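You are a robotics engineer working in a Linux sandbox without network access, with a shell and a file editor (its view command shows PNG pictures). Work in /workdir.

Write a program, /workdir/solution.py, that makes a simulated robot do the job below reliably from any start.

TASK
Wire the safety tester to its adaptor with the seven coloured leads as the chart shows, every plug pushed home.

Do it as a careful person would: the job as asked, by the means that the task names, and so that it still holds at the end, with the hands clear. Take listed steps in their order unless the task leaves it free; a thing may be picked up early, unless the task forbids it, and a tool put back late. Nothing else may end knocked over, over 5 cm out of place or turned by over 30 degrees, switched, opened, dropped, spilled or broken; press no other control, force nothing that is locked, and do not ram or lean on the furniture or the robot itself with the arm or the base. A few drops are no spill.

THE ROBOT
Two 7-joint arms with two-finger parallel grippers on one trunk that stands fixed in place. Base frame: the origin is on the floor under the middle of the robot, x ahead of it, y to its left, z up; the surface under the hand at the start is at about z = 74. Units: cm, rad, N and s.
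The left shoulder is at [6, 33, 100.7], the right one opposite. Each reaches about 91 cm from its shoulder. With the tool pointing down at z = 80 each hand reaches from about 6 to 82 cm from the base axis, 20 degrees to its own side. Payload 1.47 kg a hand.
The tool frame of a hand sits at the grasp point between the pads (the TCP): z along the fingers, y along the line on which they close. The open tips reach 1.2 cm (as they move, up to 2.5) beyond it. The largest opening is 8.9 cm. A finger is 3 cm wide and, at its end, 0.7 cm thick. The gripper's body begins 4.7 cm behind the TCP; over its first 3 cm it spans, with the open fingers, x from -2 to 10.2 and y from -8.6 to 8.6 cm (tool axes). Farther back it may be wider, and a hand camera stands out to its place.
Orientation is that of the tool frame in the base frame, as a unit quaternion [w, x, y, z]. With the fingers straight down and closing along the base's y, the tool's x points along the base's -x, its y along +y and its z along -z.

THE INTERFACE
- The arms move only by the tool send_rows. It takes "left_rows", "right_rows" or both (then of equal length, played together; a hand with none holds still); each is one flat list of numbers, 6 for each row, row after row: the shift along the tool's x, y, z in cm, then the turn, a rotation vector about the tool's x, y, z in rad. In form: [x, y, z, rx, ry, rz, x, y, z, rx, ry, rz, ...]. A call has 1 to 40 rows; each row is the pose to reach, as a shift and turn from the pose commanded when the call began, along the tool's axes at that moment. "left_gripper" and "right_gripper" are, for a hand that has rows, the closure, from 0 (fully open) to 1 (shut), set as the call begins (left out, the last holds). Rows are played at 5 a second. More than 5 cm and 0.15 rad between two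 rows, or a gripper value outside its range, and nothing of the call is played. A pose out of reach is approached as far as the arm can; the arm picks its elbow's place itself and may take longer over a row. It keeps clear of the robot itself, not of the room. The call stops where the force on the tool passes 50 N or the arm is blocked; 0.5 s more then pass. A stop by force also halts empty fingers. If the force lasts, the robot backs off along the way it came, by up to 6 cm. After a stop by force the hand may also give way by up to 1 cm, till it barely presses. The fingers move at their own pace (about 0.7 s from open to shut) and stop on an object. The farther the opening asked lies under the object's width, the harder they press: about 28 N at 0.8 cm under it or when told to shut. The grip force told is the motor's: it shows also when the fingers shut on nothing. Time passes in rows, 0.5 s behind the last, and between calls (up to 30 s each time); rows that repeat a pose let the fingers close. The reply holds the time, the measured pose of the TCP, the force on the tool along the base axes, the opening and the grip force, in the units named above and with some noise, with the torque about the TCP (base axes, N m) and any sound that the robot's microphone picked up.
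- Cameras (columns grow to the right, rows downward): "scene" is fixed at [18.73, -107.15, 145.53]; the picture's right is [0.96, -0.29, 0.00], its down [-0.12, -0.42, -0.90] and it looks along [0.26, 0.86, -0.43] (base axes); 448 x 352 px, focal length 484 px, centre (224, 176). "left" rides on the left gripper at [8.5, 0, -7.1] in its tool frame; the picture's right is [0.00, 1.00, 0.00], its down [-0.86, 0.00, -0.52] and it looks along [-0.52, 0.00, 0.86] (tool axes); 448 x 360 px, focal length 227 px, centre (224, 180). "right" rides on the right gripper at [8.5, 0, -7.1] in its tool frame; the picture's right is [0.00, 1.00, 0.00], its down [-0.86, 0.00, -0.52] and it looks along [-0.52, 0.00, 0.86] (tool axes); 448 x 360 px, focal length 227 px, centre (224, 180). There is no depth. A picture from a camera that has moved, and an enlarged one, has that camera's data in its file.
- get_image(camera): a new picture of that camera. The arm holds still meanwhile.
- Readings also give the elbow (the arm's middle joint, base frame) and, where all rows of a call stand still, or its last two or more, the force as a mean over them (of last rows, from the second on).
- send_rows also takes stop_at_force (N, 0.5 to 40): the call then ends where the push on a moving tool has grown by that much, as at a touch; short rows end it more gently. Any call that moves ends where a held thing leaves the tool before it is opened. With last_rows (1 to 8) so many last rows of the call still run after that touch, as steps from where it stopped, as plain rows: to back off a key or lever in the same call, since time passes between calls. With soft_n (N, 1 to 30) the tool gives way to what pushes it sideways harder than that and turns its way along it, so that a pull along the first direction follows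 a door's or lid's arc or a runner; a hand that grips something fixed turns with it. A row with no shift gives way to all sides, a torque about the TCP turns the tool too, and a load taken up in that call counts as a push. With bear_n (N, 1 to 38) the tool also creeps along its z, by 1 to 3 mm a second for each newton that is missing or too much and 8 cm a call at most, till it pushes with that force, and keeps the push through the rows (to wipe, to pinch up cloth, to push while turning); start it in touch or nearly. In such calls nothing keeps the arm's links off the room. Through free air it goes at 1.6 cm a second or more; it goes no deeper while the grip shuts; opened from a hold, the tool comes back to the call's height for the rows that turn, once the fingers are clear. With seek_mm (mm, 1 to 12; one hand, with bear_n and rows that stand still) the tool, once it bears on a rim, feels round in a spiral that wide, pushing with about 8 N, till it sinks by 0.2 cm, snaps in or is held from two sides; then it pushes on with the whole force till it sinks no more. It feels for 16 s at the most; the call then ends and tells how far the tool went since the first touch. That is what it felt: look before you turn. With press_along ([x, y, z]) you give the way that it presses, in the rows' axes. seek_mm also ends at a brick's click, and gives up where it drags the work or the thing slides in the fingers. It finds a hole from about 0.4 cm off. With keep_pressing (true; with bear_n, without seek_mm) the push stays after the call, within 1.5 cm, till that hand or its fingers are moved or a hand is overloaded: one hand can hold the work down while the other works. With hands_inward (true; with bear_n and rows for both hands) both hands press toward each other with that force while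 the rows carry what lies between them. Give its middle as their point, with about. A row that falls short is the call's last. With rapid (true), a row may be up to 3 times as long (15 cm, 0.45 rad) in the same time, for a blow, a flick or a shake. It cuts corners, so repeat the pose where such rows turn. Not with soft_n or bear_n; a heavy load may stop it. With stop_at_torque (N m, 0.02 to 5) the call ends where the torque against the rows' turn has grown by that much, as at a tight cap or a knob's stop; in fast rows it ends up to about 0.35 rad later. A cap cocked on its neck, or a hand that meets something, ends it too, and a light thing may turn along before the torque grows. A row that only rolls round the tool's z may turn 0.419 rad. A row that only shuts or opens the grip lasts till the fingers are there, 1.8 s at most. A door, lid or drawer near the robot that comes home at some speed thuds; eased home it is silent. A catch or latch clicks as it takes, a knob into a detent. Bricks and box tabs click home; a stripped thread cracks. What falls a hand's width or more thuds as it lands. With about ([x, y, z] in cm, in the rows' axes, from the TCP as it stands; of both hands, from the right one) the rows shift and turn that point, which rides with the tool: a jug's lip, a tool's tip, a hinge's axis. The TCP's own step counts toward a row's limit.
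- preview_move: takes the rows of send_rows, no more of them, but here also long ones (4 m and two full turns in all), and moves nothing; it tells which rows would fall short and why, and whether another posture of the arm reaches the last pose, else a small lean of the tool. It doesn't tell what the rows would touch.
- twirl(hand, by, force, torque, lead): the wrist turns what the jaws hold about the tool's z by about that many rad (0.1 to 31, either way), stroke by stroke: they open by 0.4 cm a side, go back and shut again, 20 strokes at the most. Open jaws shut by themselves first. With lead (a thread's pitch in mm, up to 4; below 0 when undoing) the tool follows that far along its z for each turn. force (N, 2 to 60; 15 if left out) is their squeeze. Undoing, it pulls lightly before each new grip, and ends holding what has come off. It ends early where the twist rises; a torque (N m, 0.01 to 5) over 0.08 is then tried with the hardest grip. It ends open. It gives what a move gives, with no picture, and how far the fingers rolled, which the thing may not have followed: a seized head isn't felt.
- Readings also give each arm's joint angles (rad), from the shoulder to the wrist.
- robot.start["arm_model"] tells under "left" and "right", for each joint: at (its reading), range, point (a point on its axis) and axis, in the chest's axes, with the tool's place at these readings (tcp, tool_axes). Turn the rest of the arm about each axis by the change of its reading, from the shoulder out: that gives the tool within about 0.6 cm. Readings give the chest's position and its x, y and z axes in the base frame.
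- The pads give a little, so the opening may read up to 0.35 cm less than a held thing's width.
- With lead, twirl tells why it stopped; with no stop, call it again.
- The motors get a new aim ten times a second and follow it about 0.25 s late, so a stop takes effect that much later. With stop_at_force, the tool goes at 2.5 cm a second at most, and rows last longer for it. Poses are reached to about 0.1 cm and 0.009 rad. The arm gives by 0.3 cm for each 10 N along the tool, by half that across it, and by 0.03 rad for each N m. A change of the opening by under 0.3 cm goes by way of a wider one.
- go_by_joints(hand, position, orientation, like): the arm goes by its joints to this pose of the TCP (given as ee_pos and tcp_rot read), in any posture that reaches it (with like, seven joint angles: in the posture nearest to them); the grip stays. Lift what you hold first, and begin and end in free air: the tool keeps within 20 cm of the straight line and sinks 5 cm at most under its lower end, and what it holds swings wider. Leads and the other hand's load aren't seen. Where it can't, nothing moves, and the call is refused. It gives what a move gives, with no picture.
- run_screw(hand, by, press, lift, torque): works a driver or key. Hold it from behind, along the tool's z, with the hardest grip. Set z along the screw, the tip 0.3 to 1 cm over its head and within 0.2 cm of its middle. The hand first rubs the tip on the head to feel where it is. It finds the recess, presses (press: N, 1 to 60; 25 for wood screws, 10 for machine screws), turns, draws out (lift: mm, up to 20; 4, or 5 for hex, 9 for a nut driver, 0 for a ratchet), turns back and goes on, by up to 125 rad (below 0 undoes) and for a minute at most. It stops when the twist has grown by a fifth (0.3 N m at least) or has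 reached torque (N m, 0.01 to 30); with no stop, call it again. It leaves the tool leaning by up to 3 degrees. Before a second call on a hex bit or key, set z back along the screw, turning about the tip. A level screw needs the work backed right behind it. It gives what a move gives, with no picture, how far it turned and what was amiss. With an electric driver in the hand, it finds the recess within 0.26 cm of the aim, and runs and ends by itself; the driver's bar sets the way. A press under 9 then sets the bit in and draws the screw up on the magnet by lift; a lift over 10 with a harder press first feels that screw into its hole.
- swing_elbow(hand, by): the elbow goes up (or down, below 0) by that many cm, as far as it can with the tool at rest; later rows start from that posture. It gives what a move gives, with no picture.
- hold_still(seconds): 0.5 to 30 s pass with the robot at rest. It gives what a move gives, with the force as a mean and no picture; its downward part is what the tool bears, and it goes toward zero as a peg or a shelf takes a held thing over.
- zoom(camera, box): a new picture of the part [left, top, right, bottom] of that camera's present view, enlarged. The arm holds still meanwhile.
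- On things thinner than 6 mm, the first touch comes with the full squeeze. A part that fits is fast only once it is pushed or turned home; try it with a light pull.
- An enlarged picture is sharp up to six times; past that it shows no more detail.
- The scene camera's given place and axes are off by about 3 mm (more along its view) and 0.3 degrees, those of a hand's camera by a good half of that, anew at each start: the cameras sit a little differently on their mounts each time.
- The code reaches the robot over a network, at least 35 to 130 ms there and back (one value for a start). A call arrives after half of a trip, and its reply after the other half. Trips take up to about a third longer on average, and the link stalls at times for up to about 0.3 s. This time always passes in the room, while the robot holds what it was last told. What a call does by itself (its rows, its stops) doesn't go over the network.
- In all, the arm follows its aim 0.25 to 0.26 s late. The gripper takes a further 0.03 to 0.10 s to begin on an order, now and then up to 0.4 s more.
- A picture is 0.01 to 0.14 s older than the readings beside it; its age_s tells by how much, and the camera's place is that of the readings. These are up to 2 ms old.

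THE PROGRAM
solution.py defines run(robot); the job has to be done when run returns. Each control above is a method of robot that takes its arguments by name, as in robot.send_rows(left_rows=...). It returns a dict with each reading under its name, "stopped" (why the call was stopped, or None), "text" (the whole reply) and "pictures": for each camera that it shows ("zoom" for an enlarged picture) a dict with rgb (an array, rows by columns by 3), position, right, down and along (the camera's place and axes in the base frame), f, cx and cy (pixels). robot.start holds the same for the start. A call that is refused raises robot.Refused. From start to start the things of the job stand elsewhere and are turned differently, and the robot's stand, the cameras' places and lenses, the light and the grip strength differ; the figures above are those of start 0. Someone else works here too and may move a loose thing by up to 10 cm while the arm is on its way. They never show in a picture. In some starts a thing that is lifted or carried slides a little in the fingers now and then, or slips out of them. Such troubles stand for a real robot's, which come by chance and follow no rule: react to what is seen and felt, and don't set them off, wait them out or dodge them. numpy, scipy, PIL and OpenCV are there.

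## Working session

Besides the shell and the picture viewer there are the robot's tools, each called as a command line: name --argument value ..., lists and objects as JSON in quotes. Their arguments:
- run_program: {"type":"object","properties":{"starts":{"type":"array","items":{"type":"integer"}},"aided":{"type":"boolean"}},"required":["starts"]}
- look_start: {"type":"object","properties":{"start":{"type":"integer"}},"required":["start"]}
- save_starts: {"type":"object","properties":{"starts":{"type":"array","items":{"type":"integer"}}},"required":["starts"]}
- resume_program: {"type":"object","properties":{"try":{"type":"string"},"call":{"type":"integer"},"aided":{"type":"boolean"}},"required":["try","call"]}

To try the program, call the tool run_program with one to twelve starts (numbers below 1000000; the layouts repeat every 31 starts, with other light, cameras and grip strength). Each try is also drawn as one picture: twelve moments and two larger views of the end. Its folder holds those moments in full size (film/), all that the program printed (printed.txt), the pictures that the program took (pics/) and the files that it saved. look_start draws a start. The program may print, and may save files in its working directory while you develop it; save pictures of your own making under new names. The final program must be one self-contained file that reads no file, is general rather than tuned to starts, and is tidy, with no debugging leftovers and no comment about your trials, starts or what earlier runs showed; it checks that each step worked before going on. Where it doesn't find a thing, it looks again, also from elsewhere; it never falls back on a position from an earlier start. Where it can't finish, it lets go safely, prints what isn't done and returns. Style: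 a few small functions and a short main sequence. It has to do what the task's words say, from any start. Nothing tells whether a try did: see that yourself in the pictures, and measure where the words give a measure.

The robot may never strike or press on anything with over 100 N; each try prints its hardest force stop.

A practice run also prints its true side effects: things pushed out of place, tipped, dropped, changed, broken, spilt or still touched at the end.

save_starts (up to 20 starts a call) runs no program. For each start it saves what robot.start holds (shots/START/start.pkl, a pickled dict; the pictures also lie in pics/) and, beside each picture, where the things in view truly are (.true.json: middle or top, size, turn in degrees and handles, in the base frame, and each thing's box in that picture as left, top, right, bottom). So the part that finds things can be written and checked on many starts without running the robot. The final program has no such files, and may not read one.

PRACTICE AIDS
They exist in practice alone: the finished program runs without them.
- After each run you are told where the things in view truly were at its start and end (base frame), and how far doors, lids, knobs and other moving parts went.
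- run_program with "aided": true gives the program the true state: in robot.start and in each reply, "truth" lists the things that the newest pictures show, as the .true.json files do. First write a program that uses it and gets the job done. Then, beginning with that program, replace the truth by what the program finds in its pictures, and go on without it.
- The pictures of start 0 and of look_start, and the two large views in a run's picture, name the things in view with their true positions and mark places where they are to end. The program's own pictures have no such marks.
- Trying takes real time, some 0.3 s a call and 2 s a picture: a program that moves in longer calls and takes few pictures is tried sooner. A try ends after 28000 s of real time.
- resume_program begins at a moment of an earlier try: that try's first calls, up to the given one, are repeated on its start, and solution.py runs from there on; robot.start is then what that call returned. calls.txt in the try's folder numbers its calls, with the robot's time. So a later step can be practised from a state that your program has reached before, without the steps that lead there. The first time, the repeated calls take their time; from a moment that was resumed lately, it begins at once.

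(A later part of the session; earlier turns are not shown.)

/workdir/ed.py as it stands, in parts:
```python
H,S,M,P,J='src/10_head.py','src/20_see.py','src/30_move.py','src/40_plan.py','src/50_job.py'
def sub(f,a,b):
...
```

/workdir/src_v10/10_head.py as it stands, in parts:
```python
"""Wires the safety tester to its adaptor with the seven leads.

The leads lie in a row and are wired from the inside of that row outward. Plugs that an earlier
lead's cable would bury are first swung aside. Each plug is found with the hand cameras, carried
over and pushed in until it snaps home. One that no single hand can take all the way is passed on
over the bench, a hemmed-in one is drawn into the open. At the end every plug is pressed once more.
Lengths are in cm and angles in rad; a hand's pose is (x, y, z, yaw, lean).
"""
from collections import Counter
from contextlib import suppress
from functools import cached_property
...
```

View /workdir/runs/037_start139/film.png

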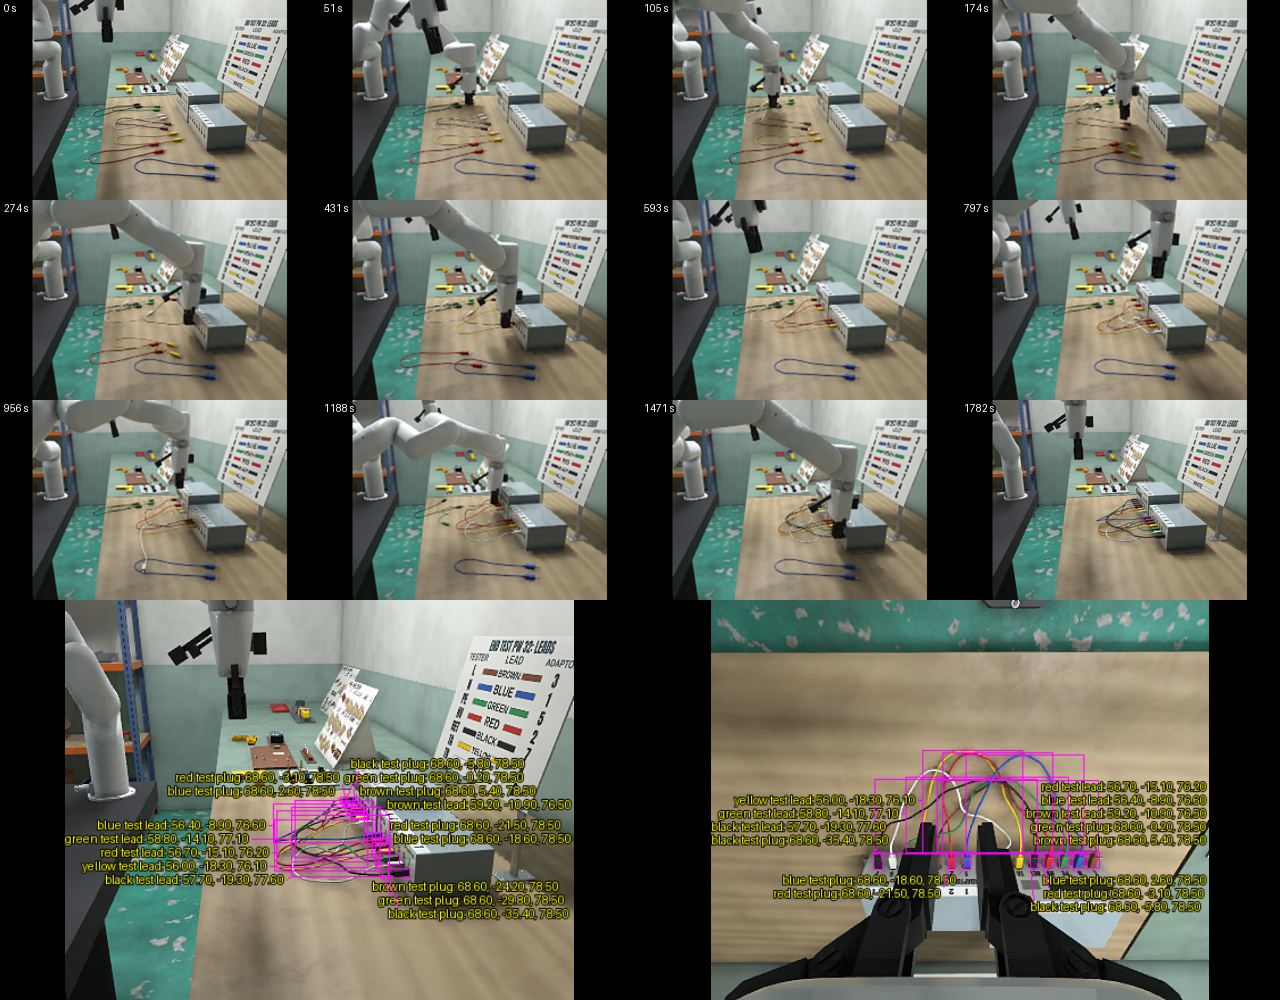

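```bash
cd /workdir && python3 brief.py 037_start139 18 47 | cut -c1-170; echo; python3 brief.py 037_start140 20 41 | cut -c1-170; echo; python3 brief.py 037_start149 18 38 | cut -c1-170
```

```text
18/340 red>L (45,-13 0.5) r HOME
19/358 whi>L (46,16 1.1) nr l T lay(51,17 0.7)
20/376 whi>R (56,-1 0.9) nr l T lay(46,-25 -0.7)
21/394 whi>L (51,18 1.2) l T lay(43,-13 -0.7)
22/412 whi>L (43,-15 0.0) r T g1.63 noseek(-0.3,0.1,0.4) touch@426(unjam) g0.00 lay(42,-14 -0.4)FAILED
23/441 whi>R (47,-25 -0.8) r T HOME
24/459 MEND whi>L (66,-10 2.4) nohand T draw[0] none
25/470 whi>L (67,-10 2.4) nohand T draw[0] none
26/480 whi>L (66,-10 2.4) nohand T draw[0] none
27/490 whi>L (77,-40 0.0) nohand T draw[0] none
28/500 whi>L (77,-40 2.9) nohand T draw[0] none
29/510 whi>L (77,-40 2.9) nohand T draw[0] none
30/520 whi>R (70,-33 0.0) nr nohand POP@527 UNPLUG HAUL whi>L (52,-19 0.0) r HOME touch@542(press) P touch@549(press) P touch@558(press) P touch@567(press) P touch@576(pr
31/601 whi>R (48,-45 -1.8) r T HOME
32/618 ASTRIDE bla>L (50,12 0.0) for gre l HIND9997 hold1.9 draw[8] touch@625(close_on) g0.31 tow(40,8)
33/635 ASTRIDE bla>L (46,12 0.6) for gre l lay(43,19 1.0)
34/653 gre>R (57,12 0.4) nr l lay(43,-9 -0.7)
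35/669 gre>L (55,16 0.5) r HOME
36/687 gre>R (44,-12 -0.7) r HOME
37/705 MEND FAR bla>L (44,20 1.0) r HOME
38/734 FAR bla>R (58,-12 -0.4) r draw[8] g0.27 touch@752(draw_out) tow(46,-11) MEND
39/760 bla>R (54,-10 0.4) r T HIND9991 hold1.9 draw[8] g0.25 touch@769(draw_out) tow(46,-12)
40/776 bla>R (53,-10 0.6) l T HIND9993 hold1.9 touch@785(carry) touch@786(carry) lay(55,-9 0.5)FAILED
41/794 bla>R (52,-11 0.3) r T draw[8] g0.28 tow(39,-16) MEND
42/809 bla>R (45,-13 0.8) l T lay(44,-22 0.3)
43/826 bla>R (45,-22 0.3) r T HOME MEND
44/843 blu>L (67,-48 -0.4) nr r lay(43,-17 0.0)
45/860 blu>R (58,-45 -0.7) r HOME
46/877 blu>L (45,-16 0.5) l HOME touch@898(press) P touch@907(press) P touch@914(press) P touch@922(press) P touch@931(press) P touch@939(press) P touch@948(press) P touc

20/358 whi>R (39,-14 -1.6) r HOME MEND
21/377 gre>R (53,9 0.1) nr l HIND2300 hold0.0 lay(39,-9 -0.7)
22/394 gre>L (53,14 0.6) r noseek(-0.4,0.1,0.4) touch@410(press) lay(50,17 0.4) touch@414(set_down)
23/421 gre>L (51,17 0.4) r HOME
24/438 ASTRIDE bla>L (48,11 0.0) for gre l HIND8800 hold0.0 touch@443(close_on) lay(52,19 0.3)
25/456 ASTRIDE bla>R (49,6 0.1) for gre l lay(52,10 0.3)
26/473 gre>R (40,-10 -1.5) r HOME
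27/491 bla>R (51,-3 1.1) nr l T lay(38,-8 0.4)
28/509 bla>L (52,17 1.2) l T HOME
29/526 bla>R (39,-8 1.2) l T touch@530(close_on) g2.41
30/537 bla>R (38,-9 1.8) l T touch@541(close_on) g2.41
31/548 bla>R (37,-8 1.6) l T draw[8] touch@553(close_on) g2.39 notow e1.0
32/560 FAR bla>R (38,-7 1.1) l T draw[8] touch@575(close_on) g0.68 tow(39,-25)
33/585 bla>R (38,-22 2.1) l T lay(38,-21 0.0) MEND
34/603 bla>R (39,-21 1.3) l T lay(35,-26 0.0)
35/621 bla>L (65,-6 0.0) nr nohand POP@628 UNPLUG HAUL bla>L (47,-19 0.0) nr r lay(41,-29 -0.7) touch@643(press) P touch@651(press) P touch@660(press) P touch@668(press) 
36/722 bla>L (42,-30 -0.7) r T g1.71 HOME
37/741 bla>R (48,-40 -2.2) r T HOME MEND
38/761 blu>L (40,-60 -0.8) nr r lay(37,-17 0.0)
39/779 blu>R (37,-52 -1.1) r HOME
40/798 blu>L (39,-16 0.7) l HOME touch@818(press) P touch@827(press) P touch@835(press) P touch@844(press) P touch@852(press) P touch@860(press) P touch@867(press) P touc

18/335 yel>L (42,12 1.5) l HOME
19/354 red>L (45,-19 -1.9) nr r touch@359(close_on) g1.33 SLIP@362
20/369 red>R (42,-25 -1.9) nr r touch@374(close_on) lay(45,-26 -1.3)
21/386 red>L (46,-18 -1.7) nr r lay(37,9 0.7) MEND
22/406 red>L (38,9 2.9) nr l moved red>L (38,9 2.4) nr l touch@414(close_on) g1.66 lay(45,21 1.3)
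23/427 red>R (45,22 -2.0) nr r HIND7651 hold1.9 draw[8] tow(54,25)
24/444 red>R (45,22 -1.9) nr r touch@449(close_on) lay(39,5 -1.3)
25/462 red>R (37,5 -1.1) r touch@467(close_on) noseek(-0.5,-0.0,-0.2) touch@477(press) HOME MEND
26/485 red>L (49,16 1.1) l T HOME
27/504 blu>L (62,-22 -0.2) nr r lay(38,3 0.4)
28/522 blu>R (61,-27 -0.4) r HOME
29/541 blu>L (40,3 1.0) l HOME
30/559 bla>R (57,33 0.3) nr l lay(39,12 -0.4)
31/577 bla>L (55,38 0.4) l HOME
32/593 bla>R (40,11 -1.1) r HOME
33/612 gre>R (65,36 -0.6) nr lf lay(40,18 1.8)
34/630 gre>L (67,40 -0.2) lf lay(50,27 3.1)
35/650 gre>L (51,27 -0.3) lf lay(51,31 3.1) touch@662(set_down)
36/670 gre>L (52,31 -0.1) l HOME
37/689 gre>R (41,17 -1.2) r HOME touch@707(press) P touch@714(press) P touch@722(press) P touch@730(press) P touch@738(press) P touch@746(press) P touch@754(press) P touc
```

```bash
cd /workdir && cat src/20_see.py
```

```text
# ---------------------------------------------------------------- pictures

class View:
    """A hand camera's picture, with the part that the fingers and the boxes leave free."""

    def __init__(self, picture, pose, gap, boxes=()):
        self.rgb = np.asarray(picture["rgb"], np.float32)
        self.origin = np.array(picture["position"], float)
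        self.axes = np.array([picture[k] for k in ("right", "down", "along")], float)
        self.focal = picture["f"]
        self.centre = np.array([picture["cx"], picture["cy"]]) - 0.5
        self.clear = np.ones(self.rgb.shape[:2], np.float32)
        for part in finger_parts(gap):
            self.hide(self.clear, pose[:3] + part @ turned(pose[3], pose[4]).T)
        self.open = self.clear.copy()
        for part in (part for box in boxes for part in box.parts()):
            self.hide(self.open, part)
        self.inset = cv2.distanceTransform(np.pad(self.open, 1).astype(np.uint8), cv2.DIST_L2, 3)[1:-1, 1:-1]

    def project(self, points):
        local = (np.asarray(points, float) - self.origin) @ self.axes.T
        return self.centre + self.focal * local[..., :2] / np.maximum(local[..., 2:], 1.0)

    def hide(self, mask, points):
        cv2.fillConvexPoly(mask, cv2.convexHull(np.round(self.project(points)).astype(np.int32)), 0)

    def sample(self, image, points):
        u, v = np.moveaxis(self.project(points), -1, 0)
        return map_coordinates(image, [v, u], order=1)

    def sharpness(self, points):
        """Pixels to a cm at these points; less near the rim of the free part, 0 beyond it."""
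        scale = self.focal / np.linalg.norm(points - self.origin, axis=-1)
        return scale * np.minimum(self.sample(self.inset, points) / 30, 1)

    @cached_property
    def shares(self):
        return classify(self.rgb, self.open > 0, self.focal / 20)


def finger_parts(gap):
    """Convex parts of both fingers and their linkage, in the axes of turned()."""
    parts = [corners((-2.2, 2.0), (-12, 12), (3.6, 5.0))]
    for side in (1, -1):
        across = side * (gap / 2 + np.array([-0.2, 0.95, 1.45, 2.2, 4.2]))
        parts += [corners((-1.65, 1.65), across[[0, 1]], (-2.65, 2.0)),
                  corners((-1.6, 1.6), across[[0, 2]], (-0.9, 2.0)),
                  np.vstack([corners((-1.9, 1.9), across[[0, 3]], (0.4,)),
                             corners((-2.0, 2.0), across[[0, 4]], (4.0,))])]
    return parts


def chroma(logs):
    return np.stack([logs[0] - logs[1], logs[2] - logs[1]])


def unclipped(logs):
    """Fills in red and green, where they are burnt out, as wood would have them."""
    red, green, blue = logs
    green = np.where(green > BURNT, np.maximum(green, blue - WOOD_HUE[1]), green)
    red = np.where(red > BURNT, np.maximum(red, green + WOOD_HUE[0]), red)
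    return np.stack([red, green, blue])


def wood_colour(logs, usable, reach):
    """The colour that bare wood has around each pixel."""
    hue = chroma(logs)
    woody = usable & (np.abs(hue[0] - WOOD_HUE[0]) < 0.15) & (np.abs(hue[1] - WOOD_HUE[1]) < 0.17)
    woody &= (logs[1] > 3.9) & (logs[2] < BURNT)
    if woody.sum() > 100:
        woody &= np.linalg.norm(hue - np.median(hue[:, woody], 1)[:, None, None], axis=0) < 0.08

    def blurred(image):
        small = cv2.resize(image, None, fx=0.25, fy=0.25, interpolation=cv2.INTER_AREA)
        return cv2.resize(cv2.GaussianBlur(small, (0, 0), reach / 4), image.shape[::-1]) + 0.01 * image.mean()

    weight = woody.astype(np.float32) + 1e-6
    return np.stack([blurred(plane * weight) / blurred(weight) for plane in logs])


def appearances():
    """How things may look, as (name, tint, part of the pixel, likelihood): plain, half on wood, or glossy."""
    yield "wood", np.zeros(3), 1.0, 1.0
    for name, tint in TINTS.items():
        yield name, np.array(tint), 1.0, 1.0
        yield name, np.log((1 + np.exp(tint)) / 2), 0.5, 0.25
        if name in MAY_GLEAM:
            sheen = GAMMA * np.array(TINTS["white"]) + np.log(0.14)
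            yield name, np.logaddexp(GAMMA * np.array(tint), sheen) / GAMMA, 1.0, 0.4


def classify(rgb, usable, reach):
    """How much of each pixel is each tint, judged against the wood to cancel light and colour cast."""
    logs = np.moveaxis(np.log(cv2.GaussianBlur(rgb, (0, 0), 0.6) + 4), -1, 0).copy()
    wood = wood_colour(unclipped(logs), usable, reach)
    logs = np.maximum(logs, np.minimum(unclipped(logs), wood + 0.05))
    ceiling = np.maximum(logs, BRIGHTEST)
    glaring_wood = ((logs[:2] > BRIGHTEST).all(0) & (logs[2] < BURNT)).astype(np.float32)
    shares = {name: 0.0 for name in (*TINTS, "wood")}
    for name, tint, part, likelihood in appearances():
        tint = tint.astype(np.float32)
        miss = logs - np.minimum(wood + tint[:, None, None], ceiling)
        light = miss.mean(0)
        shade = {"wood": 0.3, "white": 0.22, "grey": 0.2}.get(name, 0.4)
        spread = float(0.05 + 0.14 * np.linalg.norm(chroma(tint)) + 0.13 * tint.mean() ** 2)
        cost = np.maximum(-light / shade, light / 0.2) ** 2 + (chroma(miss) ** 2).sum(0) / spread ** 2
        odds = (likelihood + 6 * glaring_wood if name == "wood" else likelihood) * (1 + cost / 12) ** -8
        shares[name] += odds * part
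        shares["wood"] += odds * (1 - part)
    total = sum(shares.values())
    shares = {name: value / total for name, value in shares.items()}
    return {**shares, "leads": sum(shares[colour] for colour in CHART)}


# ---------------------------------------------------------------- the boxes

class Box:
    """The tester or the adaptor, given by the middle and the yaw of its row of sockets."""

    def __init__(self, side, middle, yaw=0.0):
        self.side, self.middle, self.yaw = side, np.array(middle, float), yaw
        self.filled = set()

    def place(self, local):
        return self.middle + np.asarray(local, float) @ turned(self.yaw).T

    def sockets(self):
        return self.place(corners(0, SOCKET_PITCH * np.arange(3, -4, -1), 0))

    def socket(self, colour):
        name, number = CHART[colour]
        return self.sockets()[TESTER.index(name) if self.side == "left" else number - 1]

    def plug(self, colour):
        """A lead's plug as it sits when it is home."""
        return Plug(colour, self.socket(colour) - BODY_HALF * heading(self.yaw), self.yaw)

    def parts(self):
        """Convex outlines of the case and of the plugs in it."""
        half, top = BOX_HALF_WIDTH + 0.3, BOX_HEIGHT[self.side] + 0.3 - SOCKET_RISE
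        case = self.place(corners((-0.3, BOX_DEPTH), (-half, half), (-SOCKET_RISE, top)))
        return [case] + [self.plug(colour).place(1.6 * BODY_SHAPE) for colour in self.filled]

    def distance(self, points):
        local = (points - self.middle) @ turned(self.yaw)
        beyond = np.stack([np.abs(local[..., 0] - BOX_DEPTH / 2) - BOX_DEPTH / 2,
                           np.abs(local[..., 1]) - BOX_HALF_WIDTH,
                           local[..., 2] + SOCKET_RISE - BOX_HEIGHT[self.side]], -1)
        return np.linalg.norm(np.maximum(beyond, 0), axis=-1)


def spot_boxes(views):
    """Rough places of both boxes: where fourteen dark discs stand in line on a light panel."""
    grid = lattice(span(44, 82, 0.25), span(-48, 52, 0.2), SOCKET_Z)[:, :, 0]
    discs, seen = 0.0, 1e-3
    for view in views:
        light = np.log(view.rgb.mean(-1) + 10)
        inside = np.max([view.sample(light, grid + (0, *at))
                         for at in ((0.5, 0), (-0.5, 0), (0, 0.5), (0, -0.5))], 0)
        around = np.min([view.sample(light, grid + (0, *at)) for at in ((1.4, 0), (-1.4, 0), (0, -1.3))], 0)
        free = view.sample(view.clear, grid)
        discs, seen = discs + free * np.clip(around - inside, -0.1, 0.6), seen + free
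    steps = [round((SIDE[side] * ROW_OFFSET + k * SOCKET_PITCH) / 0.2) for side in SIDE for k in range(-3, 4)]
    score = np.mean([np.roll(discs / seen, -step, 1) for step in steps], 0)
    i, j = np.unravel_index(score.argmax(), score.shape)
    if score[i, j] < 0.15:
        return None
    return {side: Box(side, grid[i, j] + (0, SIDE[side] * ROW_OFFSET, 0)) for side in SIDE}


def measure_box(view, box):
    """Fits the row of sockets to a close picture; None if the picture doesn't bear it out."""
    grey = view.rgb.mean(-1)
    patch = corners(0, *[span(-1.2, 1.2, 0.04)] * 2) @ turned(box.yaw).T
    pixels = []
    for socket in box.sockets():
        for _ in range(6):
            level = view.sample(grey, socket + patch)
            dark, light = np.percentile(level, (10, 80))
            weight = np.clip((0.7 * light + 0.3 * dark - level) / (0.4 * (light - dark) + 1), 0, 1)
            weight *= np.linalg.norm(patch, axis=1) < 0.92
            socket = socket + weight @ patch / (weight.sum() + 1e-6)
        pixels.append(view.project(socket))
    fit = least_squares(lambda p: (view.project(Box(box.side, p[:3], p[3]).sockets()) - pixels).ravel(),
                        [*box.middle, box.yaw])
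    error = np.abs(fit.fun).max() * np.linalg.norm(box.middle - view.origin) / view.focal
    if error > 0.12 or np.linalg.norm(fit.x[:3] - box.middle) > 1.5:
        return None
    return Box(box.side, (*fit.x[:2], SOCKET_Z), fit.x[3])


# ---------------------------------------------------------------- the leads

class Plug:
    """The middle of a plug's body, the way its pin points and how well a picture bore that out."""

    def __init__(self, colour, at, yaw, match=0.0):
        self.colour, self.at, self.yaw, self.match = colour, np.array(at, float), wrap(yaw), match

    def place(self, local):
        return self.at + np.asarray(local, float) @ turned(self.yaw).T


def cone(start, end, first, last):
    ring = np.array([(0, np.cos(a), np.sin(a)) for a in np.arange(8) * np.pi / 4])
    return np.vstack([ring * first + (start, 0, 0), ring * last + (end, 0, 0)])


BODY_SHAPE = corners((-BODY_HALF, BODY_HALF), (-0.58, 0.58), (-0.55, 0.55))
COLOURED_SHAPE = (BODY_SHAPE, cone(-BODY_HALF, -2.15, 0.38, 0.27), cone(-2.15, -3.6, 0.19, 0.19))
PIN_SHAPE = cone(BODY_HALF, BODY_HALF + PIN, 0.18, 0.15)
FIT_STEPS = (0.3, 0.3, 0.16)


class Patch:
    """A square of a picture, seen as from straight above, on which a plug's outline is tried."""
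    CELL, SIZE = 0.07, 160

    def __init__(self, view, at, colour):
        self.view, self.at, self.colour = view, np.array(at, float), colour
        steps = (np.arange(self.SIZE) - self.SIZE / 2) * self.CELL
        self.grid = self.at + lattice(steps, steps, 0)[:, :, 0]
        seen = view.sample(view.open, self.grid)
        own, leads, grey = (seen * view.sample(view.shares[name], self.grid) for name in (colour, "leads", "grey"))
        self.body = own - (seen - leads) - 0.3 * (leads - own) + grey * (colour in MAY_LOOK_GREY)
        self.pin = 0.5 * grey - own

    def cover(self, parts, *plugs):
        mask = np.zeros((self.SIZE, self.SIZE), np.uint8)
        for points in (plug.place(part) for plug in plugs for part in parts):
            rays = points - self.view.origin
            flat = self.view.origin + rays * (self.at[2] - self.view.origin[2]) / rays[:, 2:] - self.at
            cells = (flat[:, 1::-1] / self.CELL + self.SIZE / 2) * 16
            cv2.fillConvexPoly(mask, cv2.convexHull(cells.astype(np.int32)), 1, shift=4)
        return mask

    def posed(self, places):
        return [Plug(self.colour, (x, y, self.at[2]), yaw) for x, y, yaw in np.reshape(places, (-1, 3))]

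    def score(self, places):
        """How well plugs at these places, each as x, y and yaw, explain the picture together."""
        plugs = self.posed(places)
        body = self.cover(COLOURED_SHAPE, *plugs)
        return self.body[body > 0].sum() + self.pin[self.cover([PIN_SHAPE], *plugs) > body].sum()

    def rated(self, places):
        """Plugs whose match is near 1 where the body is filled with the colour and the surroundings are not."""
        plugs = self.posed(places)
        near = cv2.dilate(self.cover([BODY_SHAPE], *plugs), np.ones((7, 7)))
        for plug in plugs:
            body = self.cover([BODY_SHAPE], plug)
            core, far = cv2.erode(body, np.ones((3, 3))), cv2.dilate(body, np.ones((21, 21)))
            plug.match = self.body[core > 0].mean() - np.maximum(self.body[far > near], 0).mean()
        return plugs

    def fit(self):
        """The plug that best explains the middle of the square."""
        rough = max((np.array([*self.at[:2], yaw]) for yaw in np.arange(16) * np.pi / 8), key=self.score)
        starts = [rough + shift * heading(rough[2]) + (0, 0, flip) for shift in (-0.5, 0.5) for flip in (0, np.pi)]
        return self.rated(max(climb(self.score, start, FIT_STEPS) for start in starts)[1])[0]

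    def candidates(self, count):
        """The best places for a single plug anywhere in the square, as score, x, y and yaw."""
        found = []
        for model in self.posed([(*self.at[:2], yaw) for yaw in np.arange(32) * np.pi / 16]):
            scores = sum(cv2.filter2D(worth, -1, self.cover(parts, model).astype(np.float32))
                         for worth, parts in ((self.body, COLOURED_SHAPE), (self.pin, [PIN_SHAPE])))
            peaks = np.argwhere(scores == maximum_filter(scores, 9))
            found += [(scores[i, j], *self.grid[i, j, :2], model.yaw) for i, j in peaks]
        return np.array(sorted(found)[-count:])

    def fit_twins(self, plug):
        """Two plugs in touch if they explain much more than a fitted one does, else that one."""
        tries = self.candidates(60)
        covers = np.array([self.cover(COLOURED_SHAPE, one).ravel() for one in self.posed(tries[:, 1:])], np.float32)
        together = tries[:, :1] + tries[:, 0] - covers * np.maximum(self.body, 0).ravel() @ covers.T
        pair = tries[list(np.unravel_index(together.argmax(), together.shape)), 1:]
        value, places = climb(self.score, pair.ravel(), FIT_STEPS * 2)
        return self.rated(places) if value > 1.45 * self.score([*plug.at[:2], plug.yaw]) else [plug]


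def climb(score, start, steps):
    """Pattern search for the highest score, with the steps halved three times."""
    best, value = np.array(start, float), score(start)
    for halving in range(4):
        for _ in range(8):
            before = value
            for step in np.vstack([np.diag(steps), -np.diag(steps)]) / 2 ** halving:
                tried = score(best + step)
                if tried > value:
                    best, value = best + step, tried
            if value == before:
                break
    return value, tuple(best)


def distinct(fits):
    """The fits that are borne out and don't overlap a better one, the best first."""
    found = []
    for plug in sorted(fits, key=lambda plug: -plug.match):
        if plug.match > 0.35 and all(apart(plug.at, other.at) > 0.9 for other in found):
            found.append(plug)
    return found


class Sight:
    """What several views show together; each point is taken from the one that shows it best."""
    CELL = 0.2

    def __init__(self, views, low, high, close=False):
        self.views, self.close, self.found = views, close, {}
        self.grid = lattice(*(span(a, b, self.CELL) for a, b in zip(low, high)), PLUG_Z)[:, :, 0]

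    def best(self, points):
        """The number of the best view of each point, -1 if none shows it."""
        return np.argmax([np.full(points.shape[:-1], 1e-3)] + [view.sharpness(points) for view in self.views], 0) - 1

    def share(self, name, points, best=None):
        best = self.best(points) if best is None else best
        shares = np.zeros(best.shape, np.float32)
        for number, view in enumerate(self.views):
            shares[best == number] = view.sample(view.shares[name], points[best == number])
        return shares

    def foreign(self, colour, points):
        return self.share("leads", points) - self.share(colour, points)

    @cached_property
    def source(self):
        return self.best(self.grid)

    def plan(self, name):
        return self.share(name, self.grid, self.source)

    @cached_property
    def bench(self):
        """The cells of the wooden top, the leads on it included; a close look shows nothing else."""
        if self.close:
            return np.ones(self.source.shape, np.uint8)
        wood = cv2.morphologyEx((self.plan("wood") > 0.6).astype(np.uint8), cv2.MORPH_OPEN, np.ones((15, 15)))
        if wood.any():
            cv2.fillConvexPoly(wood, cv2.convexHull(cv2.findNonZero(wood)), 1)
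        return wood

    @cached_property
    def margin(self):
        """How far each cell lies inside the bench's edge; below 0 beyond it."""
        bench = np.pad(self.bench, 1)
        inside, outside = (cv2.distanceTransform(part, cv2.DIST_L2, 3) for part in (bench, 1 - bench))
        return (inside - outside)[1:-1, 1:-1] * self.CELL

    def margin_at(self, at):
        return map_coordinates(self.margin, ((at[:2] - self.grid[0, 0, :2]) / self.CELL)[:, None], order=0)[0]

    def patch(self, colour, at):
        return Patch(self.views[max(self.best(at[None])[0], 0)], at, colour)

    def plugs(self, colour):
        """The plugs of a colour that lie on the bench, the best match first; a single one may touch its twin."""
        if colour not in self.found:
            tint = cv2.GaussianBlur(self.plan(colour) * self.bench, (0, 0), 2.4)
            seeds = np.argwhere((tint == maximum_filter(tint, 9)) & (tint > 0.45))
            seeds = sorted(map(tuple, seeds), key=lambda seed: -tint[seed])[:6]
            found = distinct([self.patch(colour, self.grid[seed]).fit() for seed in seeds])
            if found and all(apart(plug.at, found[0].at) < 4 for plug in found):
                found = distinct(self.patch(colour, found[0].at).fit_twins(found[0])) or found
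            self.found[colour] = found
        return self.found[colour]

    def far_end(self, colour, start):
        """Where a cable, traced from near a point across its gaps, ends: as a plug that points on."""
        cable = cv2.blur(self.plan(colour) * self.bench, (3, 3))[::3, ::3] > 0.25
        points = self.grid[::3, ::3][cable][:2000]
        points = points[(apart(points[:, None], points) < 2).sum(1) > 3]
        if len(points) < 8:
            return None
        gaps = apart(points[:, None], points)
        tree = minimum_spanning_tree(np.where(gaps < 15, gaps, 0))
        last = breadth_first_order(tree, apart(points, start).argmin(), directed=False)[0][-1]
        way = points[last] - points[gaps[last] < 4].mean(0)
        return Plug(colour, points[last], np.arctan2(way[1], way[0]))
```

```bash
cd /workdir && cat > tmp/e.py <<'E'
import re
p='src/10_head.py'; s=open(p).read()
old=s[:s.index('from collections')]
new='''"""Wires the safety tester to its adaptor with the seven leads.

The leads lie in a row and are wired from the inside of that row outward. Plugs that an earlier
lead's cable would bury or drag along are first swung aside. Each plug is found with the hand
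cameras, carried over and pushed in until it snaps home. One that no single hand can take all the
way is passed on over the bench, a hemmed-in one is drawn into the open, and a lead that is caught
in the others is lifted out of them. At the end every plug is pressed once more.
Lengths are in cm and angles in rad; a hand's pose is (x, y, z, yaw, lean).
"""
'''
open(p,'w').write(s.replace(old,new))
E
python3 tmp/e.py && sh final.sh && python3 -c "import solution" && grep -nE "open\(|NOTE|DEV|pickle|json" solution.py; cp solution.py final_v10.py; cp -r src src_v10b
```

```text
lines 1304 False
unused run
big open_places 24
big fetch 27
```

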